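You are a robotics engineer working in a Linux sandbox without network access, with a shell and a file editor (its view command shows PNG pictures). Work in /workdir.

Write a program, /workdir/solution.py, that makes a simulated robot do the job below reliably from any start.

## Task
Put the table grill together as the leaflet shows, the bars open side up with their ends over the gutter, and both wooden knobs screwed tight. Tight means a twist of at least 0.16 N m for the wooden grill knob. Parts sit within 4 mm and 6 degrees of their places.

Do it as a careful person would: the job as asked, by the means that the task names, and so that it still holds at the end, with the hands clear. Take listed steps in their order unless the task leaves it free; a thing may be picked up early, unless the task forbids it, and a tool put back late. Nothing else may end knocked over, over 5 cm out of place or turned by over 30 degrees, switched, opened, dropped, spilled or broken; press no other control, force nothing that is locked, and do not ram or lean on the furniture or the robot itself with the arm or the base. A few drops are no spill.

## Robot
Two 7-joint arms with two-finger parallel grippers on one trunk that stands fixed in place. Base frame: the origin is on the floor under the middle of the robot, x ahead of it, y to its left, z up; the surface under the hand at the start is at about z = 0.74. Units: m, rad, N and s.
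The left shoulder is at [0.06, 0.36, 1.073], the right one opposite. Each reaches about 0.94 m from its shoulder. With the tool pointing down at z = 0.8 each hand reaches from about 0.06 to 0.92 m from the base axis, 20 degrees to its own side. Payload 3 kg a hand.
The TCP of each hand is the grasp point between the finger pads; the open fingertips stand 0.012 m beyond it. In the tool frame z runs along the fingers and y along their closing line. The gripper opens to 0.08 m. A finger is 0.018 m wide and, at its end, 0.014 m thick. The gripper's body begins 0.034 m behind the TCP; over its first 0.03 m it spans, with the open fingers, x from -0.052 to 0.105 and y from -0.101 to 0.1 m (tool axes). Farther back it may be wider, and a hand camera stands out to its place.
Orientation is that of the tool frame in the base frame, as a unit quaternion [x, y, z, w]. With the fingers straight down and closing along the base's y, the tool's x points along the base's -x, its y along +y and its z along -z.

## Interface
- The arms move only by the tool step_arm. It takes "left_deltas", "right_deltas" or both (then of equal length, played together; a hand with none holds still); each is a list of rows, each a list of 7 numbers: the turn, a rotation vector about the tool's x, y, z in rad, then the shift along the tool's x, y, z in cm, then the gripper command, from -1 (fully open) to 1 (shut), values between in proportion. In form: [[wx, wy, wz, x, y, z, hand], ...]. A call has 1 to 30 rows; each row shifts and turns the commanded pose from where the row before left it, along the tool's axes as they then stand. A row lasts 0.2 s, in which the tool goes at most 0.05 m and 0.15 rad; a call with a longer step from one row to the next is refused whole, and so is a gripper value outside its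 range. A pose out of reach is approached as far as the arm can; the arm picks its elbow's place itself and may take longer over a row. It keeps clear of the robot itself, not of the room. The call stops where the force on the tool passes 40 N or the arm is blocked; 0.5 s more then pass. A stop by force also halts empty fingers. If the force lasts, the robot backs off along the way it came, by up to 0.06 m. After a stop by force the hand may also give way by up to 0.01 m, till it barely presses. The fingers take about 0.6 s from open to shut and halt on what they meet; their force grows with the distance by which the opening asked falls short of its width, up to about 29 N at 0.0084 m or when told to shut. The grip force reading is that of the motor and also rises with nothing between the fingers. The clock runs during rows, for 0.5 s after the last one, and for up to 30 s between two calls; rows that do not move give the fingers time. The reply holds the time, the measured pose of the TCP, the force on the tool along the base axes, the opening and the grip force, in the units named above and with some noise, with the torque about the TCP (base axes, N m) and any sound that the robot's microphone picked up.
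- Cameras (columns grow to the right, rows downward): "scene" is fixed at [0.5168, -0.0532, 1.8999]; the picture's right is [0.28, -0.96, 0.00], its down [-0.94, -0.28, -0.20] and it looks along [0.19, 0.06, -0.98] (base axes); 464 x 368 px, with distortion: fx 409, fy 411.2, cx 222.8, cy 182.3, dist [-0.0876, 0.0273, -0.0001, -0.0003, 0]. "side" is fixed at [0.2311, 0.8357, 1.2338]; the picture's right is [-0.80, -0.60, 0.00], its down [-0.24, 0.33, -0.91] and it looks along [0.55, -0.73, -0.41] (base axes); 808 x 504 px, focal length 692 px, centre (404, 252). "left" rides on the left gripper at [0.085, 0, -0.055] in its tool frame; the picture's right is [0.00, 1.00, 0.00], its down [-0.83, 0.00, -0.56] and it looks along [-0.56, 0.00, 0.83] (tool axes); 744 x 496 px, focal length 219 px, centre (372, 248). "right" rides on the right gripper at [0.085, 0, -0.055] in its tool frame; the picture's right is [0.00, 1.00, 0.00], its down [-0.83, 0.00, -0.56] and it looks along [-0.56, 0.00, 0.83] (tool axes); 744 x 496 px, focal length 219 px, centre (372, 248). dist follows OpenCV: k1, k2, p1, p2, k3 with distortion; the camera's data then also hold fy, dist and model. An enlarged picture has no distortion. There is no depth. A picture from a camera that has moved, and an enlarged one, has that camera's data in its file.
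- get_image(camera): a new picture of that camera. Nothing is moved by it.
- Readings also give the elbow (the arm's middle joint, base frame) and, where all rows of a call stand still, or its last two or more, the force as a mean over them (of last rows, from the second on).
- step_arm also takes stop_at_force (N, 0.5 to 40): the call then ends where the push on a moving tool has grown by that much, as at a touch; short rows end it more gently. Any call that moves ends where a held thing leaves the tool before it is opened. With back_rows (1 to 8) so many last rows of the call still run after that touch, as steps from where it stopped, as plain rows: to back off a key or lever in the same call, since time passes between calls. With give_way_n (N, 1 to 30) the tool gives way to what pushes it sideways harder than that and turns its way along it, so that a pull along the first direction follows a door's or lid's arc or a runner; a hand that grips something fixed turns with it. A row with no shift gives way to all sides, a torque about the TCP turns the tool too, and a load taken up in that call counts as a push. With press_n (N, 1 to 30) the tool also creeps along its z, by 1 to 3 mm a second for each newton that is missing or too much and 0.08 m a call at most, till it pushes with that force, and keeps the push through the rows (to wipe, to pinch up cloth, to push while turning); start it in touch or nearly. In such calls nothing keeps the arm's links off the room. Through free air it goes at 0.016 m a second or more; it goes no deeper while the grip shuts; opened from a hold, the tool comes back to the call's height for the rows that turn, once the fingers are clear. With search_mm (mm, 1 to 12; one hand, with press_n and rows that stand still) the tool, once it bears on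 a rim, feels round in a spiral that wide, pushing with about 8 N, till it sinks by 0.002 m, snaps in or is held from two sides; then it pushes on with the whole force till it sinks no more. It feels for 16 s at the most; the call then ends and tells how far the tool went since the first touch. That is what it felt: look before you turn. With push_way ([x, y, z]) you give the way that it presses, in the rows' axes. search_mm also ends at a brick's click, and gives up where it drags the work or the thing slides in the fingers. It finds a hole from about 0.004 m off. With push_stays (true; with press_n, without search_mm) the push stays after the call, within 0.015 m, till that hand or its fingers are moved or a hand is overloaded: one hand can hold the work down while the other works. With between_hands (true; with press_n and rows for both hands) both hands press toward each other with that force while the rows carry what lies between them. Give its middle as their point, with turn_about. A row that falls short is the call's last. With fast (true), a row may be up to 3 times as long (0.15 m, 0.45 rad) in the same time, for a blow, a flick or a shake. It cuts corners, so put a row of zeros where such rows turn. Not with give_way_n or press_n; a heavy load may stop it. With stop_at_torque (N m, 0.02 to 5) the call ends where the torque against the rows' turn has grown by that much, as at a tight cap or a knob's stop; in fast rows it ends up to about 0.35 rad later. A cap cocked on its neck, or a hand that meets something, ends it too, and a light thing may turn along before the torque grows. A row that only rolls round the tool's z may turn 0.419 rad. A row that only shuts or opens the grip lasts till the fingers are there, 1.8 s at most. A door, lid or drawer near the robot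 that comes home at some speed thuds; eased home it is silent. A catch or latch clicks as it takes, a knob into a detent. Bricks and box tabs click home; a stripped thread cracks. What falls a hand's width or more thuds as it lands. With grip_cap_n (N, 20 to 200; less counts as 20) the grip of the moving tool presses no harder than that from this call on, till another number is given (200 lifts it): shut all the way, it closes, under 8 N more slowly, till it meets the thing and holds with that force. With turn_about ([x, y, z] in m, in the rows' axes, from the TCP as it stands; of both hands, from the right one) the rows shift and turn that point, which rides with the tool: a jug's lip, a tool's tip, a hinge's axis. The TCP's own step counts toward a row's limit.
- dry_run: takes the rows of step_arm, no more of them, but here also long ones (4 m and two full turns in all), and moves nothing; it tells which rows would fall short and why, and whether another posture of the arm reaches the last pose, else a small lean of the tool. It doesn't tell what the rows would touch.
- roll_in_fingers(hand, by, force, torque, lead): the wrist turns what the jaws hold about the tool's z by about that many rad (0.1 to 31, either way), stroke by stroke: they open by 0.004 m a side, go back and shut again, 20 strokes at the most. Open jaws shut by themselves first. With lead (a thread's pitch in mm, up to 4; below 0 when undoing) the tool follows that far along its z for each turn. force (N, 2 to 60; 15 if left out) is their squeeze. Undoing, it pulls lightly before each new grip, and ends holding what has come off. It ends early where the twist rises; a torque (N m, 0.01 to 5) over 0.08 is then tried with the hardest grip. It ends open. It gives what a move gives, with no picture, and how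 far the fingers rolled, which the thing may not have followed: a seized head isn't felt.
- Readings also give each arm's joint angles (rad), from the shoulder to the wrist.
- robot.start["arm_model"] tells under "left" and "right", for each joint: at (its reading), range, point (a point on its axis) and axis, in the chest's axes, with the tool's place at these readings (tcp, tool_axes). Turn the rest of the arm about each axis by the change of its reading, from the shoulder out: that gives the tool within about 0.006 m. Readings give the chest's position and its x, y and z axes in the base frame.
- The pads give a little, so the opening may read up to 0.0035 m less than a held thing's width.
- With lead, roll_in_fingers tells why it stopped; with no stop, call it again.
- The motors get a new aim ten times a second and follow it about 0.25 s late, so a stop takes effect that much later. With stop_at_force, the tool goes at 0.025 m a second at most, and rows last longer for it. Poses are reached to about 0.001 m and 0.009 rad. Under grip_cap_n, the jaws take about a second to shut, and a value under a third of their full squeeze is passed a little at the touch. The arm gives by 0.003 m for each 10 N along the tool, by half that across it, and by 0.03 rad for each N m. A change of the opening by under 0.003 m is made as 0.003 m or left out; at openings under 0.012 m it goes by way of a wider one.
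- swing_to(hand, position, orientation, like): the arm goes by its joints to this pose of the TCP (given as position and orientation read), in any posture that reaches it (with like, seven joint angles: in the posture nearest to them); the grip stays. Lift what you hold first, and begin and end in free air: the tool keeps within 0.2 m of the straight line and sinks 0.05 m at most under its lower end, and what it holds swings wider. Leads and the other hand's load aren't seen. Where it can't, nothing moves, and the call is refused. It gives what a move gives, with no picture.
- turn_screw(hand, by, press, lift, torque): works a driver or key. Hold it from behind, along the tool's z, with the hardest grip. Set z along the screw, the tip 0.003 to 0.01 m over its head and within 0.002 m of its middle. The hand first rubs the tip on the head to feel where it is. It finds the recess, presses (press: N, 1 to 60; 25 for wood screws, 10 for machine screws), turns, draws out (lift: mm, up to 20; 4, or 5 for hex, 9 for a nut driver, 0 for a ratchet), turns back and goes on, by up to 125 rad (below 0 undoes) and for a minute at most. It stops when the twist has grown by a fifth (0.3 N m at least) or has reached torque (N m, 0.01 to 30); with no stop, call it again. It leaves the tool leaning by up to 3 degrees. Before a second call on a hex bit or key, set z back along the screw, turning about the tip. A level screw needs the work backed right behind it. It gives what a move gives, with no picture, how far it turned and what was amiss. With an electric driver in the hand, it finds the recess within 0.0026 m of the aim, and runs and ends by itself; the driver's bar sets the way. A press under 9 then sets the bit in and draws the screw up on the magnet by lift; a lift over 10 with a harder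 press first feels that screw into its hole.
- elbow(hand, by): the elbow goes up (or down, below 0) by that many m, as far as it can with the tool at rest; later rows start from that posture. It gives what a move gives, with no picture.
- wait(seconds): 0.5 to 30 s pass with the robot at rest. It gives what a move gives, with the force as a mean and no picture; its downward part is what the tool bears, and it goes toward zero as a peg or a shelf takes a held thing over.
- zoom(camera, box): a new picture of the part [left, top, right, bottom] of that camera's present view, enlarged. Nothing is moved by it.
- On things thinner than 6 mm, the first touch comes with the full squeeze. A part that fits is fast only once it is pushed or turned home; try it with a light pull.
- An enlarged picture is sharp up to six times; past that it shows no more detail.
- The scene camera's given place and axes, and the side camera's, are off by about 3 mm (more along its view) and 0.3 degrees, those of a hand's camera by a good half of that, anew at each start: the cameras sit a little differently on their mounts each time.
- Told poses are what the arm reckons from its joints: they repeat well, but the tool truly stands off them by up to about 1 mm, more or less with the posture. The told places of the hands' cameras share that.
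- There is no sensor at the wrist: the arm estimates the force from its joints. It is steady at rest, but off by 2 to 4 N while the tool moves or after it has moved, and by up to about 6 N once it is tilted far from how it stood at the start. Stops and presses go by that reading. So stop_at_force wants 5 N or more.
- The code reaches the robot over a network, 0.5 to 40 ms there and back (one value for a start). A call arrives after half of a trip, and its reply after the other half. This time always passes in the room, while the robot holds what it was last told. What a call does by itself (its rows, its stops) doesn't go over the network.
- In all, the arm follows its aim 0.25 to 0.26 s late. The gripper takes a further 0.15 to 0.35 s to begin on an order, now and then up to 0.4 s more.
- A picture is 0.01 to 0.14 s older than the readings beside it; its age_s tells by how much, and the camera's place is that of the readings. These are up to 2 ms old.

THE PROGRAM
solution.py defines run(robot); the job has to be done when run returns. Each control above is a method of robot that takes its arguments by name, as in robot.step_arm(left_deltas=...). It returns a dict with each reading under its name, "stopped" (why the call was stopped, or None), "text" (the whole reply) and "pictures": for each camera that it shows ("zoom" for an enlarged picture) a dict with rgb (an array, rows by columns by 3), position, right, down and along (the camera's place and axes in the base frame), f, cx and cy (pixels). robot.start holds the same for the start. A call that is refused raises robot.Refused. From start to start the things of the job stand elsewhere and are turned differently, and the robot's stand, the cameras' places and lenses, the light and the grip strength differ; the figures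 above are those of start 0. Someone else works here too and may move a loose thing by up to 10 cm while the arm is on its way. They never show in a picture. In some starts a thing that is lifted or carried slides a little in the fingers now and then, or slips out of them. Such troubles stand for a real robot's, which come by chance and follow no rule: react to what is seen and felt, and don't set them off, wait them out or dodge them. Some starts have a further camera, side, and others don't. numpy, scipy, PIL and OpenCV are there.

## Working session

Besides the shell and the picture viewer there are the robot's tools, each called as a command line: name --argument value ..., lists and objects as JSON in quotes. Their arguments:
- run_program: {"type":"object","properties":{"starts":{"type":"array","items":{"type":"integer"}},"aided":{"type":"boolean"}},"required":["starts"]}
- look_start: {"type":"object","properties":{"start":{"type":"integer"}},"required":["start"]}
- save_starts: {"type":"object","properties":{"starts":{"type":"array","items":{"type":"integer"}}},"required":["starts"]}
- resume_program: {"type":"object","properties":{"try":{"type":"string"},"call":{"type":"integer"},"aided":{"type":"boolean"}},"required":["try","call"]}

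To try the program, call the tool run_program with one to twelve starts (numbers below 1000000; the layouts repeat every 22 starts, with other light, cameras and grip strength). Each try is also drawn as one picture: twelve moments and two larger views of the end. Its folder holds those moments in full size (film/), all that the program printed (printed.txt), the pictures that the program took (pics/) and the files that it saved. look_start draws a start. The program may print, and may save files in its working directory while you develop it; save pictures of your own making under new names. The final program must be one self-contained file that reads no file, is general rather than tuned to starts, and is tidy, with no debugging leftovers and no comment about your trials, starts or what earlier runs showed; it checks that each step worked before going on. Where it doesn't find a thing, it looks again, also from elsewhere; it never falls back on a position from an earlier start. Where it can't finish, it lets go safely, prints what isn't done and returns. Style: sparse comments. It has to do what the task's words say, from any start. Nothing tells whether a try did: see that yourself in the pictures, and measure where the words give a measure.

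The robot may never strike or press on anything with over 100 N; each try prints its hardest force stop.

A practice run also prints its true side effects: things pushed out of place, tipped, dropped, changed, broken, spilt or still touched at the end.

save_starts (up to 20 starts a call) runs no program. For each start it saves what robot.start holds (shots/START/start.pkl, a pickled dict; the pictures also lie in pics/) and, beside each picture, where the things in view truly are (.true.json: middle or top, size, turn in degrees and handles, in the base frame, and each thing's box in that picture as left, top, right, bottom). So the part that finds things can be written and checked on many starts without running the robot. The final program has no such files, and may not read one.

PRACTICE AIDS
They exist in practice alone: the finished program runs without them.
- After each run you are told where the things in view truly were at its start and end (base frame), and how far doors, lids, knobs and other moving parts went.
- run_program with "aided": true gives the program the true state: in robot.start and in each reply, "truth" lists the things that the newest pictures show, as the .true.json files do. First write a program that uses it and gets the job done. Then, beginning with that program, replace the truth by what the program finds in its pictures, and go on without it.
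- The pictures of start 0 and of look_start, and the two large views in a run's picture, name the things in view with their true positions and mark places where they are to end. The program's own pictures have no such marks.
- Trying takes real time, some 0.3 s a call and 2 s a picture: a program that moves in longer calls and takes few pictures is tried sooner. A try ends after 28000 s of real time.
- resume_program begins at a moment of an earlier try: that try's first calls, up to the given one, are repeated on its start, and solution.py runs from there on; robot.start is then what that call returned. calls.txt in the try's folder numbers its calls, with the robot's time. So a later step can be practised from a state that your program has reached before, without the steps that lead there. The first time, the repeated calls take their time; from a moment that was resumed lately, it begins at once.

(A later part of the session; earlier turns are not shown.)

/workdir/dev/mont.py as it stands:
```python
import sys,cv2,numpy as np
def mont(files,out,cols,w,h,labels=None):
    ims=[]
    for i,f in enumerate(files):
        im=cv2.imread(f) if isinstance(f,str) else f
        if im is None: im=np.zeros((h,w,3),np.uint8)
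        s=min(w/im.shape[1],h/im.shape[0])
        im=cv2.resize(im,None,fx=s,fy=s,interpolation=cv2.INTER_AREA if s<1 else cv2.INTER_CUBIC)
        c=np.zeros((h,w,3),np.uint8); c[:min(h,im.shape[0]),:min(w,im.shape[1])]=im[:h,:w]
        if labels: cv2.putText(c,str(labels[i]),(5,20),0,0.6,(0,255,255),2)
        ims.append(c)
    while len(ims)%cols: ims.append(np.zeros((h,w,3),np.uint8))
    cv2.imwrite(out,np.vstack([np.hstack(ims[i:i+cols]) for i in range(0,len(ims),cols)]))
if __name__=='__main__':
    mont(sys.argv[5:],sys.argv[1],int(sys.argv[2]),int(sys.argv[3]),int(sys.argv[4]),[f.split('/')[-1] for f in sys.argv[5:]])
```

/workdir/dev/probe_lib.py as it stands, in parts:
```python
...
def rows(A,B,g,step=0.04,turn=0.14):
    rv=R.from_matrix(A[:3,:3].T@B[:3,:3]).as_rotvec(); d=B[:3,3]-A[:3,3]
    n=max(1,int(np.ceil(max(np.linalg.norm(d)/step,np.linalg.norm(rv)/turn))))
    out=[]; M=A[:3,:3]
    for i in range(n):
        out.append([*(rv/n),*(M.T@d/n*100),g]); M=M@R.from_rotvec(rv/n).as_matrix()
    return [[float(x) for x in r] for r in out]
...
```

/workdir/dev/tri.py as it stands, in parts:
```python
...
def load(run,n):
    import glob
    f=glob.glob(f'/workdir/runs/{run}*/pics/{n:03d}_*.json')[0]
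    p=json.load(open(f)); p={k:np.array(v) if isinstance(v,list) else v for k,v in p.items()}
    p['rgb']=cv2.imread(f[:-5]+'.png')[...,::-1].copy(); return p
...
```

```bash
cd /workdir; cat > dev/geo0.py <<'E'
import numpy as np, cv2
from scipy.spatial import ConvexHull
from scipy.spatial.transform import Rotation as Rot
from scipy.ndimage import gaussian_filter1d
def prism(axis,span,poly):
    return np.array([np.insert(np.array(p,float),axis,s) for s in span for p in poly])
def box(x,y,z): return np.array([[a,b,c] for a in x for b in y for c in z],float)
def lathe(prof,c=(0,0),n=20):
    a=np.arange(n)*2*np.pi/n
    return np.array([[c[0]+r*np.cos(t),c[1]+r*np.sin(t),z] for r,z in prof for t in a])
class Solid:
    def __init__(s,pieces,step=3):
        s.pieces=pieces; planes=[]; rows=[]; off=0
        for V in pieces:
            H=ConvexHull(V); eq=H.equations; 
            planes.append(eq[np.unique(np.round(eq,4),axis=0,return_index=True)[1]])
            for f,(tri,nb) in enumerate(zip(H.simplices,H.neighbors)):
                for k in range(3):
                    c=eq[f,:3]@eq[nb[k],:3]
                    if nb[k]>f and c<0.9999:
                        i,j=np.delete(tri,k); n=max(1,int(np.linalg.norm(V[i]-V[j])/step))
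                        for t in (np.arange(n)+.5)/n: rows.append([off+i,off+j,t,c>0.93,*eq[f,:3],*eq[nb[k],:3]])
            off+=len(V)
        s.planes=planes; rows=np.array(rows); s.i,s.j=rows[:,:2].astype(int).T; s.t=rows[:,2:3]; s.smooth=rows[:,3]>0; s.n1=rows[:,4:7]; s.n2=rows[:,7:10]
        P,T=s.points(pieces)
        b=np.cross(T,s.n1); ang=(np.arange(24)+.5)*np.pi/12
        ring=P[:,None]+0.25*(np.cos(ang)[:,None]*s.n1[:,None]+np.sin(ang)[:,None]*b[:,None])
        cnt=s.inside(ring.reshape(-1,3)).reshape(len(P),-1).sum(1)
        keep=((cnt!=12)|s.smooth)&(cnt<24)
        for k in 'i j t smooth n1 n2'.split(): setattr(s,k,getattr(s,k)[keep])
        s.P,s.T=s.points(pieces); s.concave=cnt[keep]>12
    def points(s,pieces):
        V=np.vstack(pieces); d=V[s.j]-V[s.i]; return V[s.i]+s.t*d,d/np.linalg.norm(d,axis=1)[:,None]
    def inside(s,X):
        return np.any([(X@p[:,:3].T+p[:,3]<1e-6).all(1) for p in s.planes],0)
    def hides(s,eye,X,eps=0.15):
        D=X-eye; out=np.zeros(len(X),bool)
        for p in s.planes:
            a=p[:,:3]@eye+p[:,3]+eps; b=D@p[:,:3].T
            with np.errstate(divide='ignore',invalid='ignore'): t=-a/b
            t0=np.where(b<0,t,0).max(1); t1=np.where(b>=0,t,1).min(1)
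            out|=np.maximum(t0,0)<np.minimum(t1,1)
        return out
    def visible(s,eye):
        v=eye-s.P; sil=(v*s.n1).sum(1)*(v*s.n2).sum(1)<0
        return ~s.hides(eye,s.P)&(~s.smooth|sil)
def proj(p,X):
    d=X-p['position']; z=d@p['along']
    return np.stack([p['cx']+p['f']*(d@p['right'])/z,p['cy']+p.get('fy',p['f'])*(d@p['down'])/z],-1),z
def peaks(img,uv,tn,rng,K=6):
    nr=np.stack([-tn[:,1],tn[:,0]],1); o=np.arange(-rng-2,rng+3)
    prof=0
    for t in (-3,-1.5,0,1.5,3):
        Q=(uv[:,None]+t*tn[:,None]+o[None,:,None]*nr[:,None]).astype(np.float32)
        prof=prof+cv2.remap(img,Q[...,0],Q[...,1],cv2.INTER_LINEAR,borderMode=cv2.BORDER_REPLICATE)/5
    g=np.linalg.norm(prof[:,2:]-prof[:,:-2],axis=2)/2
    l,m,r=g[:,:-2],g[:,1:-1],g[:,2:]
    s=np.where((m>l)&(m>=r),m,0); d=o[2:-2]+np.clip(0.5*(l-r)/np.minimum(l-2*m+r,-1e-6),-.5,.5)
    idx=np.argsort(-s,1)[:,:K]
    return np.take_along_axis(d,idx,1),np.take_along_axis(s,idx,1),nr
def prep(p): return cv2.GaussianBlur(np.sqrt(p['rgb'].astype(np.float32)+4)*16,(0,0),0.8)
E
cat > dev/fitgeo.py <<'E'
import sys,glob; sys.path.insert(0,'/workdir/dev')
from geo0 import *; from tri import load
from mont import mont
np.set_printoptions(precision=2,suppress=True,linewidth=200)
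def mask_fingers(p,uv,hand):
    if not hand: return np.ones(len(uv),bool)
    x=(uv[:,0]-p['cx'])/p['f']*219; y=(uv[:,1]-p['cy'])/p['f']*219
    return ~((y>185)|((y>60)&(abs(x)>80)&(abs(x)<135+(y-60)*1.1)))
def fit(model,P0,free,poses,views,iters=(8,6,4,3,2,1.5,1.2,1,1),step=3,blockers=(),show=None,zfree=False):
    """views: list of (pic,hand). poses: list of [x,y,z,yaw] mm/rad"""
    P=dict(P0); poses=np.array(poses,float); nv=len(views); cams=np.zeros((nv,6)); hands={'left':np.zeros(6),'right':np.zeros(6),'':np.zeros(6)}
    imgs=[prep(p) for p,h in views]
    groups={}
    gid=[groups.setdefault(tuple(np.round(p['position'],4)),len(groups)) for p,h in views]; ng=len(groups)
    x=np.r_[[P[k] for k in free],poses.ravel(),np.zeros(12),np.zeros(6*ng)]
    nf=len(free); npz=poses.size; x0=x.copy()
    sig=np.r_[np.full(nf,5.),np.tile([3,3,0.5 if zfree else 0.02,0.05],len(poses)),np.tile([1.5]*3+[.003]*3,2),np.zeros(6*ng)]
    for v,(p,h) in enumerate(views): sig[nf+npz+12+6*gid[v]:][:6]=[.4]*3+[.0006]*3 if h else [3]*3+[.006]*3
    def cam(x,v):
        p,h=views[v]; c=x[nf+npz+12+6*gid[v]:][:6].copy()
        if h: c+=x[nf+npz+(6 if h=='left' else 0):][:6]
        M=np.stack([p['right'],p['down'],p['along']],1); M2=M@Rot.from_rotvec(c[3:]).as_matrix()
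        return dict(p,position=p['position']*1000+M@c[:3],right=M2[:,0],down=M2[:,1],along=M2[:,2],cx=p['cx']-0.5,cy=p['cy']-0.5)
    def pars(x): return dict(P,**dict(zip(free,x[:nf])))
    def place(x,k,X):
        q=x[nf+4*k:][:4]; return X@Rot.from_euler('z',q[3]).as_matrix().T+q[:3]
    def unplace(x,k,X):
        q=x[nf+4*k:][:4]; return (X-q[:3])@Rot.from_euler('z',q[3]).as_matrix()
    for it,sg in enumerate(iters):
        S=Solid(model(pars(x)),step); obs=[]
        for v,(p,h) in enumerate(views):
            c=cam(x,v)
            for k in range(len(poses)):
                vis=S.visible(unplace(x,k,c['position'])); W=place(x,k,S.P)
                for k2 in range(len(poses)):
                    if k2!=k: vis&=~S.hides(unplace(x,k2,c['position']),unplace(x,k2,W))
                uv,z=proj(c,W); H,Wd=p['rgb'].shape[:2]
                vis&=(z>10)&(uv>8).all(1)&(uv[:,0]<Wd-8)&(uv[:,1]<H-8)&mask_fingers(p,uv,h)
                idx=np.flatnonzero(vis)
                if len(idx)<5: continue
                tn=proj(c,place(x,k,S.P[idx]+S.T[idx]*.1))[0]-uv[idx]; tn/=np.linalg.norm(tn,axis=1)[:,None]
                d,s,nr=peaks(imgs[v],uv[idx],tn,int(3*sg+2))
                w=np.clip((s-0.8)/2.5,0,1)*np.exp(-d**2/2/sg**2); tot=w.sum(1)
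                obs.append((v,k,idx,uv[idx],nr,(w*d).sum(1)/np.maximum(tot,1e-9),tot/(tot+0.3)))
        def res(x):
            Q=S.points(model(pars(x)))[0]
            return np.concatenate([np.sqrt(w)*(((proj(cam(x,v),place(x,k,Q[idx]))[0]-uv)*nr).sum(1)-d)/3 for v,k,idx,uv,nr,d,w in obs]+[(x-x0)/sig])
        r=res(x); J=np.stack([(res(x+np.eye(len(x))[i]*sig[i]*1e-3)-r)/1e-3 for i in range(len(x))],1)
        C=np.linalg.inv(J.T@J); x=x-1.3*sig*(C@J.T@r)
    print(' '.join('%s=%.1f(%.1f)'%(k,a,5*np.sqrt(C[i,i])) for i,(k,a) in enumerate(zip(free,x))))
    print('poses',x[nf:nf+npz].reshape(-1,4)*[1,1,1,57.3]); print('hands',x[nf+npz:][:12].reshape(2,6)*[1,1,1,57.3,57.3,57.3]); print('match',np.concatenate([o[6] for o in obs]).mean())
    if show:
        ims=[]
        for v in show:
            im=(255*(views[v][0]['rgb'][...,::-1]/255.)**0.6).astype(np.uint8).copy()
            for o in obs:
                if o[0]==v:
                    for (a,b),w in zip(o[3],o[6]): cv2.circle(im,(int(a*16),int(b*16)),20,(0,255,0) if w>.4 else (0,0,255),-1,cv2.LINE_AA,4)
            ims.append(im)
        mont(ims,'/workdir/out/m1.png',3,660,440)
    return pars(x),[cam(x,v) for v in range(nv)],x[nf:nf+npz].reshape(-1,4)
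E
cat > dev/fit_body.py <<'E'
from fitgeo import *
def body(P):
    g=type('G',(),P); out=[box((-g.Lo,g.Lo),(-g.Wb,g.Wb),(g.z0,g.zf))]
    out+= [box((-g.Li,g.Li),(g.Wi,g.Wo),(g.zf,g.zb)),box((-g.Li,g.Li),(-g.Wo,-g.Wi),(g.zf,g.zfr))]
    for s in (-1,1):
        m=np.array([s,1,1])
        side=[box((g.Li,g.Lo),(-g.We,g.We),(g.zf,g.ze)),box((g.Lo,g.Le),(-g.ew,g.ew),(g.ez0,g.ez1)),
          lathe([(g.sr,g.ez1),(g.sr,g.sz1),(g.sr2,g.sz2)],(g.su,0)),
          box((g.b0,g.b1),(-g.bv,-g.Wo),(g.bz0,g.bz1)),box((g.b2,g.b1),(-g.bv2,-g.Wo),(g.bz1,g.bz2)),
          prism(0,(g.b0,g.b1),[(-g.l0,g.bz1),(-g.bv,g.bz1),(-g.l1,g.lz),(-g.l2,g.lz),(-g.l3,g.lz2)])]
        for t,zs in ((-1,g.sf),(1,g.sb)):
            side.append(lathe([(g.fr,0),(g.fr2,g.z0)],(g.fu,t*g.fv)))
            side.append(box((g.s0,g.Li),(t*g.sv-g.sw,t*g.sv+g.sw),(zs-g.st,zs)))
            for e in (-1,1):
                side.append(prism(0,(g.s0,g.Li),[(t*g.sv+e*a,b) for a,b in [(g.sg,zs),(g.sw,zs),(g.sw,g.sz),(g.sg2,g.sz),(g.sg,g.szc)]]))
        for c in (0.5,1.5):
            for e in (-1,1):
                side.append(prism(1,(-g.rv,g.rv),[(c*g.pitch+e*a,b) for a,b in [(g.r0,g.zf),(g.r1,g.zf),(g.r1,g.rz),(g.r2,g.rz)]]))
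        out+=[V*m for V in side]
        out.append(prism(0,(-g.ru,g.ru),[(s*a,b) for a,b in [(g.q0,g.zf),(g.q1,g.zf),(g.q1,g.rz),(g.q2,g.rz)]]))
    return out
P=dict(Lo=142.8,Li=139.8,Wb=88,Wi=85,Wo=88,We=88,z0=14,zf=18,zb=76,zfr=70,ze=82,Le=192,ew=20,ez0=59,ez1=62,sr=4,sr2=2.8,sz1=77.5,sz2=79,su=173,
 b0=100,b1=137,b2=134,bv=122,bv2=121,bz0=42,bz1=45,bz2=59,l0=119.5,l1=124,l2=123,l3=120.5,lz=59,lz2=52,sf=53,sb=59,fr=9,fr2=10,fu=126,fv=71,s0=130,sv=73,sw=7,st=4,sg=2.6,sg2=5.5,sz=82,szc=73,
 rv=45,pitch=63.5,r0=23.5,r1=28.5,r2=25.5,rz=26,ru=124,q0=56,q1=61,q2=58)
if __name__=='__main__':
    views=[(load('006',n),'right') for n in (4,5,6,7,8,12,13,14,15,20,21,22,23,26,27,28)]+[(load('006',n),'left') for n in (58,59,60)]+[(load('003',n),'') for n in (6,9,10,11,12)]
    P,_,_=fit(body,P,list(P),[[693.5,45,740,np.radians(-96)]],views,iters=(8,8,6,5,4,3,2,2,1.5,1.5,1.2,1,1),step=2,show=[1,2,5,6,9,10,13,22,23])
    print({k:round(float(v),1) for k,v in P.items()})
E
cd dev; time python3 fit_body.py
```

```text
Lo=142.1(0.2) Li=141.1(0.2) Wb=86.4(0.1) Wi=85.9(0.1) Wo=86.3(0.1) We=88.0(0.1) z0=15.1(0.2) zf=19.5(0.2) zb=69.3(0.2) zfr=70.2(0.2) ze=81.4(0.2) Le=193.0(0.3) ew=19.7(0.1) ez0=58.5(0.2) ez1=61.4(0.2) sr=3.2(0.1) sr2=3.2(0.1) sz1=77.9(0.2) sz2=77.9(0.2) su=173.8(0.3) b0=100.6(0.2) b1=137.6(0.2) b2=134.6(0.2) bv=121.9(0.2) bv2=120.4(0.3) bz0=41.9(0.2) bz1=45.3(0.2) bz2=58.3(0.2) l0=118.3(0.2) l1=122.0(0.2) l2=122.0(0.2) l3=120.5(5.0) lz=58.5(0.2) lz2=52.0(5.0) sf=55.8(0.3) sb=61.6(0.3) fr=11.1(0.2) fr2=5.3(1.2) fu=128.4(0.3) fv=72.7(0.2) s0=129.5(0.2) sv=72.3(0.1) sw=6.2(0.0) st=5.7(0.2) sg=2.2(0.1) sg2=5.5(0.1) sz=81.8(0.2) szc=73.2(0.5) rv=45.1(0.1) pitch=63.0(0.1) r0=24.8(0.1) r1=28.8(0.1) r2=26.2(0.1) rz=26.6(0.2) ru=125.4(0.2) q0=57.1(0.1) q1=58.9(0.1) q2=58.9(0.1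)
poses [[692.33  45.3  740.   -96.01]]
hands [[ 0.71 -0.79  2.93  0.27 -0.08  0.01]
 [ 0.23  1.26 -0.82  0.03 -0.24 -0.02]]
match 0.6548789743889589
{'Lo': 142.1, 'Li': 141.1, 'Wb': 86.4, 'Wi': 85.9, 'Wo': 86.3, 'We': 88.0, 'z0': 15.1, 'zf': 19.5, 'zb': 69.3, 'zfr': 70.2, 'ze': 81.4, 'Le': 193.0, 'ew': 19.7, 'ez0': 58.5, 'ez1': 61.4, 'sr': 3.2, 'sr2': 3.2, 'sz1': 77.9, 'sz2': 77.9, 'su': 173.8, 'b0': 100.6, 'b1': 137.6, 'b2': 134.6, 'bv': 121.9, 'bv2': 120.4, 'bz0': 41.9, 'bz1': 45.3, 'bz2': 58.3, 'l0': 118.3, 'l1': 122.0, 'l2': 122.0, 'l3': 120.5, 'lz': 58.5, 'lz2': 52.0, 'sf': 55.8, 'sb': 61.6, 'fr': 11.1, 'fr2': 5.3, 'fu': 128.4, 'fv': 72.7, 's0': 129.5, 'sv': 72.3, 'sw': 6.2, 'st': 5.7, 'sg': 2.2, 'sg2': 5.5, 'sz': 81.8, 'szc': 73.2, 'rv': 45.1, 'pitch': 63.0, 'r0': 24.8, 'r1': 28.8, 'r2': 26.2, 'rz': 26.6, 'ru': 125.4, 'q0': 57.1, 'q1': 58.9, 'q2': 58.9}
real	0m37.022s
user	0m57.858s
sys	0m2.533s
```

View /workdir/out/m1.png

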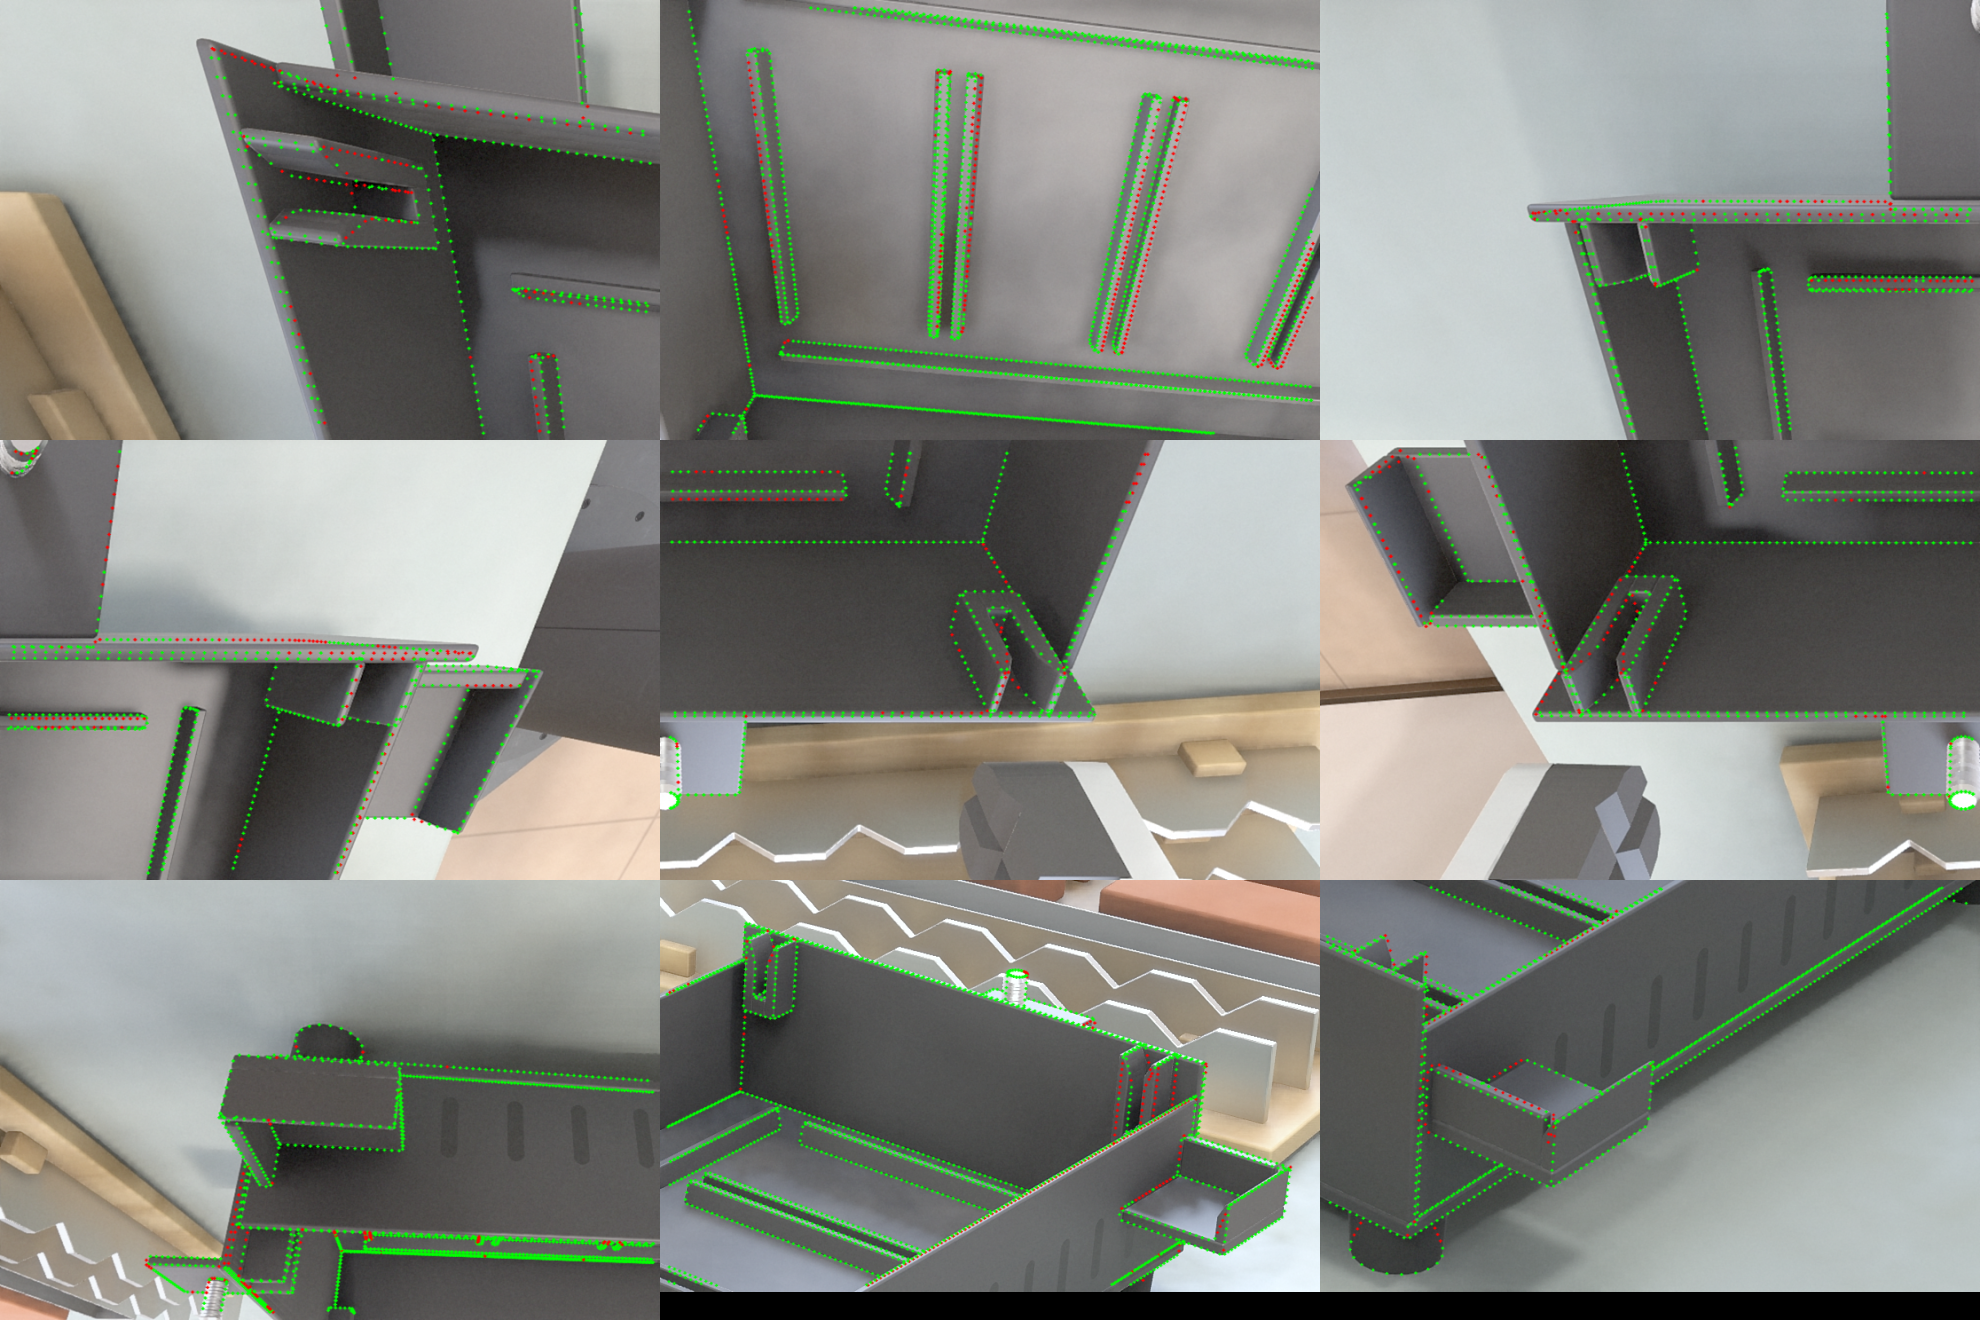

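```bash
cd /workdir/dev; sed -i 's/w=np.clip((s-0.8)\/2.5,0,1)\*np.exp/w=np.sqrt(np.clip((s-0.6)\/2.5,0,9))*np.exp/' fitgeo.py; cat > fit_body2.py <<'E'
from fit_body import *
P.update(Lo=143.5,Li=140.5,Wb=88,Wi=85,Wo=88,We=88,z0=15,zf=19,zb=70,zfr=70,ze=82,Le=192,ew=20,ez0=59,ez1=62,sr=4,sr2=2.8,sz1=77.3,sz2=78.5,su=173,
 b0=100,b1=137,b2=134,bv=121.5,bv2=120,bz0=42,bz1=45,bz2=59,l0=118.3,l1=123,l2=122,l3=118.5,lz=59,lz2=50,sf=56,sb=62,fr=11,fr2=11,fu=128,fv=72.5,s0=129.3,sv=72,sw=6.4,st=5,sg=2.4,sg2=5.5,sz=82,szc=73,
 rv=45,pitch=63,r0=24,r1=28.8,r2=26.3,rz=27,ru=125,q0=56.5,q1=61.3,q2=58.8)
views=[(load('006',n),'right') for n in (4,5,6,7,8,12,13,14,15,20,21,22,23,26,27,28)]+[(load('006',n),'left') for n in (58,59,60)]+[(load('003',n),'') for n in (6,9,10,11,12)]
import fitgeo
free=[k for k in P if k not in ('Le','ze','We','l3','lz2','fr2')]
sched=(8,8,6,5,4,3,2,2,1.5,1.5,2,2,2,1.5,1.5,1.2,1,1)
src=open('fitgeo.py').read().replace("C=np.linalg.inv(J.T@J); x=","J[:-len(x),:nf]*=(it>=10); C=np.linalg.inv(J.T@J); x=")
open('fitgeo.py','w').write(src) if 'it>=10' not in open('fitgeo.py').read() else None
import importlib; importlib.reload(fitgeo)
P,_,_=fitgeo.fit(body,P,free,[[692.5,45.3,740,np.radians(-96)]],views,iters=sched,step=2,show=[1,2,6,9,10,22])
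E
time python3 fit_body2.py
```

```text
Lo=143.0(0.1) Li=140.2(0.1) Wb=88.0(0.1) Wi=85.5(0.0) Wo=88.1(0.0) z0=16.5(0.1) zf=20.5(0.1) zb=69.8(0.1) zfr=70.0(0.0) ew=19.9(0.0) ez0=58.7(0.1) ez1=61.8(0.1) sr=4.0(0.0) sr2=3.0(0.1) sz1=76.7(0.1) sz2=78.4(0.1) su=173.2(0.1) b0=100.3(0.1) b1=136.9(0.1) b2=134.0(0.1) bv=122.8(0.1) bv2=119.3(0.2) bz0=42.4(0.1) bz1=46.0(0.1) bz2=59.1(0.1) l0=117.3(0.1) l1=122.9(0.1) l2=121.9(0.1) lz=59.1(0.1) sf=55.8(0.2) sb=61.9(0.2) fr=10.8(0.1) fu=128.4(0.2) fv=73.2(0.1) s0=129.3(0.1) sv=72.2(0.0) sw=6.5(0.0) st=5.5(0.2) sg=2.5(0.0) sg2=5.0(0.0) sz=82.2(0.1) szc=75.7(0.2) rv=44.9(0.1) pitch=63.0(0.0) r0=24.2(0.0) r1=28.9(0.0) r2=26.0(0.0) rz=27.1(0.0) ru=124.9(0.1) q0=56.8(0.0) q1=61.3(0.0) q2=58.7(0.0)
poses [[692.21  45.29 740.   -95.97]]
hands [[ 0.22 -0.75  3.11  0.23  0.06  0.04]
 [ 0.36  1.55  0.25  0.08 -0.22 -0.1 ]]
match 0.8281971872482152
real	0m45.096s
user	1m10.901s
sys	0m3.333s
```

View /workdir/out/m1.png

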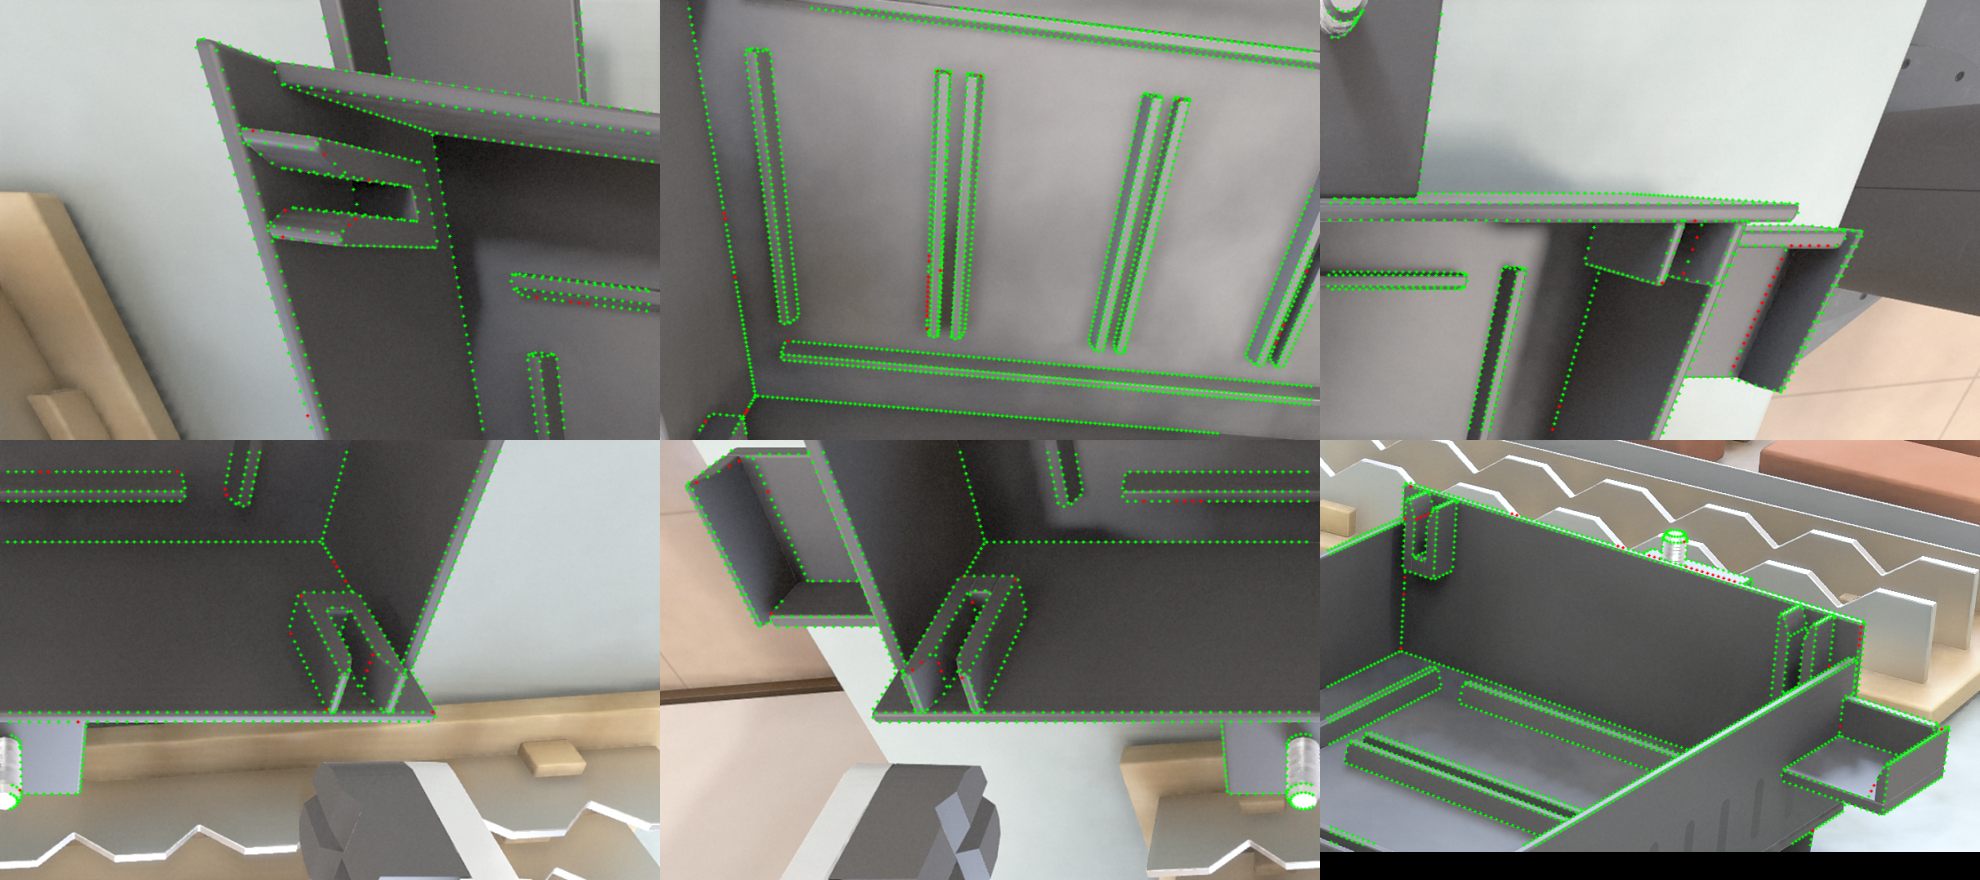

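```bash
cd /workdir/dev
cat > fit_parts.py <<'E'
from fitgeo import *
def bearer(P):
    g=type('G',(),P); out=[]
    c=(np.arange(6)-2.5)*g.pitch
    for k in range(7):
        lo=[(-g.L,0),(-g.L,g.h)] if k==0 else [(c[k-1],0),(c[k-1],g.n),(c[k-1]+g.w,g.h)]
        hi=[(g.L,0),(g.L,g.h)] if k==6 else [(c[k],0),(c[k],g.n),(c[k]-g.w,g.h)]
        out.append(prism(1,(-g.t,g.t),lo+hi))
    return out
def bar(P):
    g=type('G',(),P); out=[]
    for s in (-1,1):
        out.append(prism(0,(-g.L,g.L),[(0,0),(s*g.w,g.a),(s*g.wi,g.ai),(0,g.b)]))
        out.append(prism(0,(-g.L,g.L),[(s*g.w,g.a),(s*g.wi,g.ai),(s*g.wi,g.h),(s*g.w,g.h)]))
    return out
def gutter(P):
    g=type('G',(),P); out=[box((-g.L,g.L),(-g.w,g.w),(0,g.f))]
    for s in (-1,1):
        out+=[box((-g.L,g.L),(s*g.wi,s*g.w),(g.f,g.h)),box((s*g.Li,s*g.L),(-g.wi,g.wi),(g.f,g.h))]
    return out
def knob(P):
    g=type('G',(),P); m=lambda V:V[:,[2,0,1]]
    return [m(lathe([(g.r0,0),(g.r1,g.z1)],n=32)),m(lathe([(g.r1,g.z1),(g.R,g.z2),(g.R,g.z3),(g.r4,g.z4),(g.r5,g.h)],n=32))]
import sys
Rv=lambda *n:[(load('006',k),'right') for k in n]; Lv=lambda *n:[(load('006',k),'left') for k in n]; Fv=lambda *n:[(load('003',k),'') for k in n]
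sched=(8,8,6,5,4,3,2,2,1.5,1.5,3,3,2,2,2,1.5,1.5,1.2,1,1)
w=sys.argv[1]
if w=='bearer':
    fit(bearer,dict(pitch=42,L=139,h=30,n=21,w=13,t=2),['pitch','n','w','t'],[[751,-209,751,0],[751,-246,751,0]],Rv(33,36,37,41,20,21)+Fv(11,13,7),iters=sched,step=2,show=[1,3,6],zfree=True)
if w=='bar':
    fit(bar,dict(L=98,w=12,wi=10.5,a=8.4,ai=9.2,b=1.8,h=17.4),['w','wi','a','ai','b','h'],[[815,305+38*k,757.4,0] for k in range(6)],Lv(48,53,45,50)+Fv(14,15,8),iters=sched,step=3,show=[0,1,4],zfree=True)
if w=='gutter':
    fit(gutter,dict(L=132,w=14.5,wi=13,Li=130,f=2,h=22),['wi','Li','f'],[[751,-294,751,0]],Rv(33,36,37,41)+Fv(13,7),iters=sched,step=3,show=[0,3,4],zfree=True)
if w=='knob':
    P=dict(r0=11,r1=11,z1=18,R=16,z2=25,z3=45,r4=14,z4=50,r5=10,h=52)
    ps=[[x-26*np.cos(a),y-26*np.sin(a),767,a] for x,y,a in [(637,344,np.radians(107)),(637,431,np.radians(-51))]]
    fit(knob,P,[k for k in P if k not in 'h'],ps,Lv(46,47,51,52)+Fv(15,8),iters=(15,12)+sched,step=2,show=[0,1,2,3,4,5],zfree=True)
E
for w in bearer bar gutter knob; do python3 fit_parts.py $w; cp ../out/m1.png ../out/p_$w.png; done; python3 -c "
import cv2,numpy as np
cv2.imwrite('../out/m1.png',np.vstack([cv2.imread(f'../out/p_{w}.png') for w in ('bearer','bar','knob')]))"
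```

```text
pitch=42.1(0.0) n=20.2(0.1) w=12.8(0.1) t=2.0(0.0)
poses [[ 752.14 -209.51  751.16   -0.34]
 [ 751.86 -246.55  751.12   -0.35]]
hands [[ 0.89 -0.19  3.18  0.27 -0.17  0.02]
 [ 0.    0.    0.    0.    0.    0.  ]]
match 0.8024586961793283
w=11.5(0.0) wi=11.5(0.0) a=5.9(0.1) ai=5.9(0.1) b=0.0(0.1) h=13.2(0.1)
poses [[815.55 305.48 757.71  -0.27]
 [815.87 343.49 757.61  -0.29]
 [815.67 381.76 758.1   -0.37]
 [816.61 419.23 757.08  -0.25]
 [816.51 457.42 757.24  -0.3 ]
 [816.84 495.24 756.92  -0.23]]
hands [[ 0.    0.    0.    0.    0.    0.  ]
 [ 0.31  0.52  3.03  0.32 -0.15  0.02]]
match 0.8183212175810542
wi=14.5(0.1) Li=129.1(0.2) f=0.4(0.1)
poses [[ 750.55 -295.91  751.12   -0.34]]
hands [[-0.4  -0.73  0.86  0.23 -0.08  0.03]
 [ 0.    0.    0.    0.    0.    0.  ]]
match 0.7754799464899215
r0=11.8(0.1) r1=11.9(0.1) z1=17.9(0.1) R=15.9(0.1) z2=25.6(0.1) z3=47.3(0.1) r4=15.1(0.8) z4=48.5(1.0) r5=11.2(0.1)
poses [[644.67 318.99 766.99 106.54]
 [621.05 451.63 767.05 -50.93]]
hands [[ 0.    0.    0.    0.    0.    0.  ]
 [-0.3   1.07  1.06 -0.   -0.06  0.02]]
match 0.7222534217273817
```

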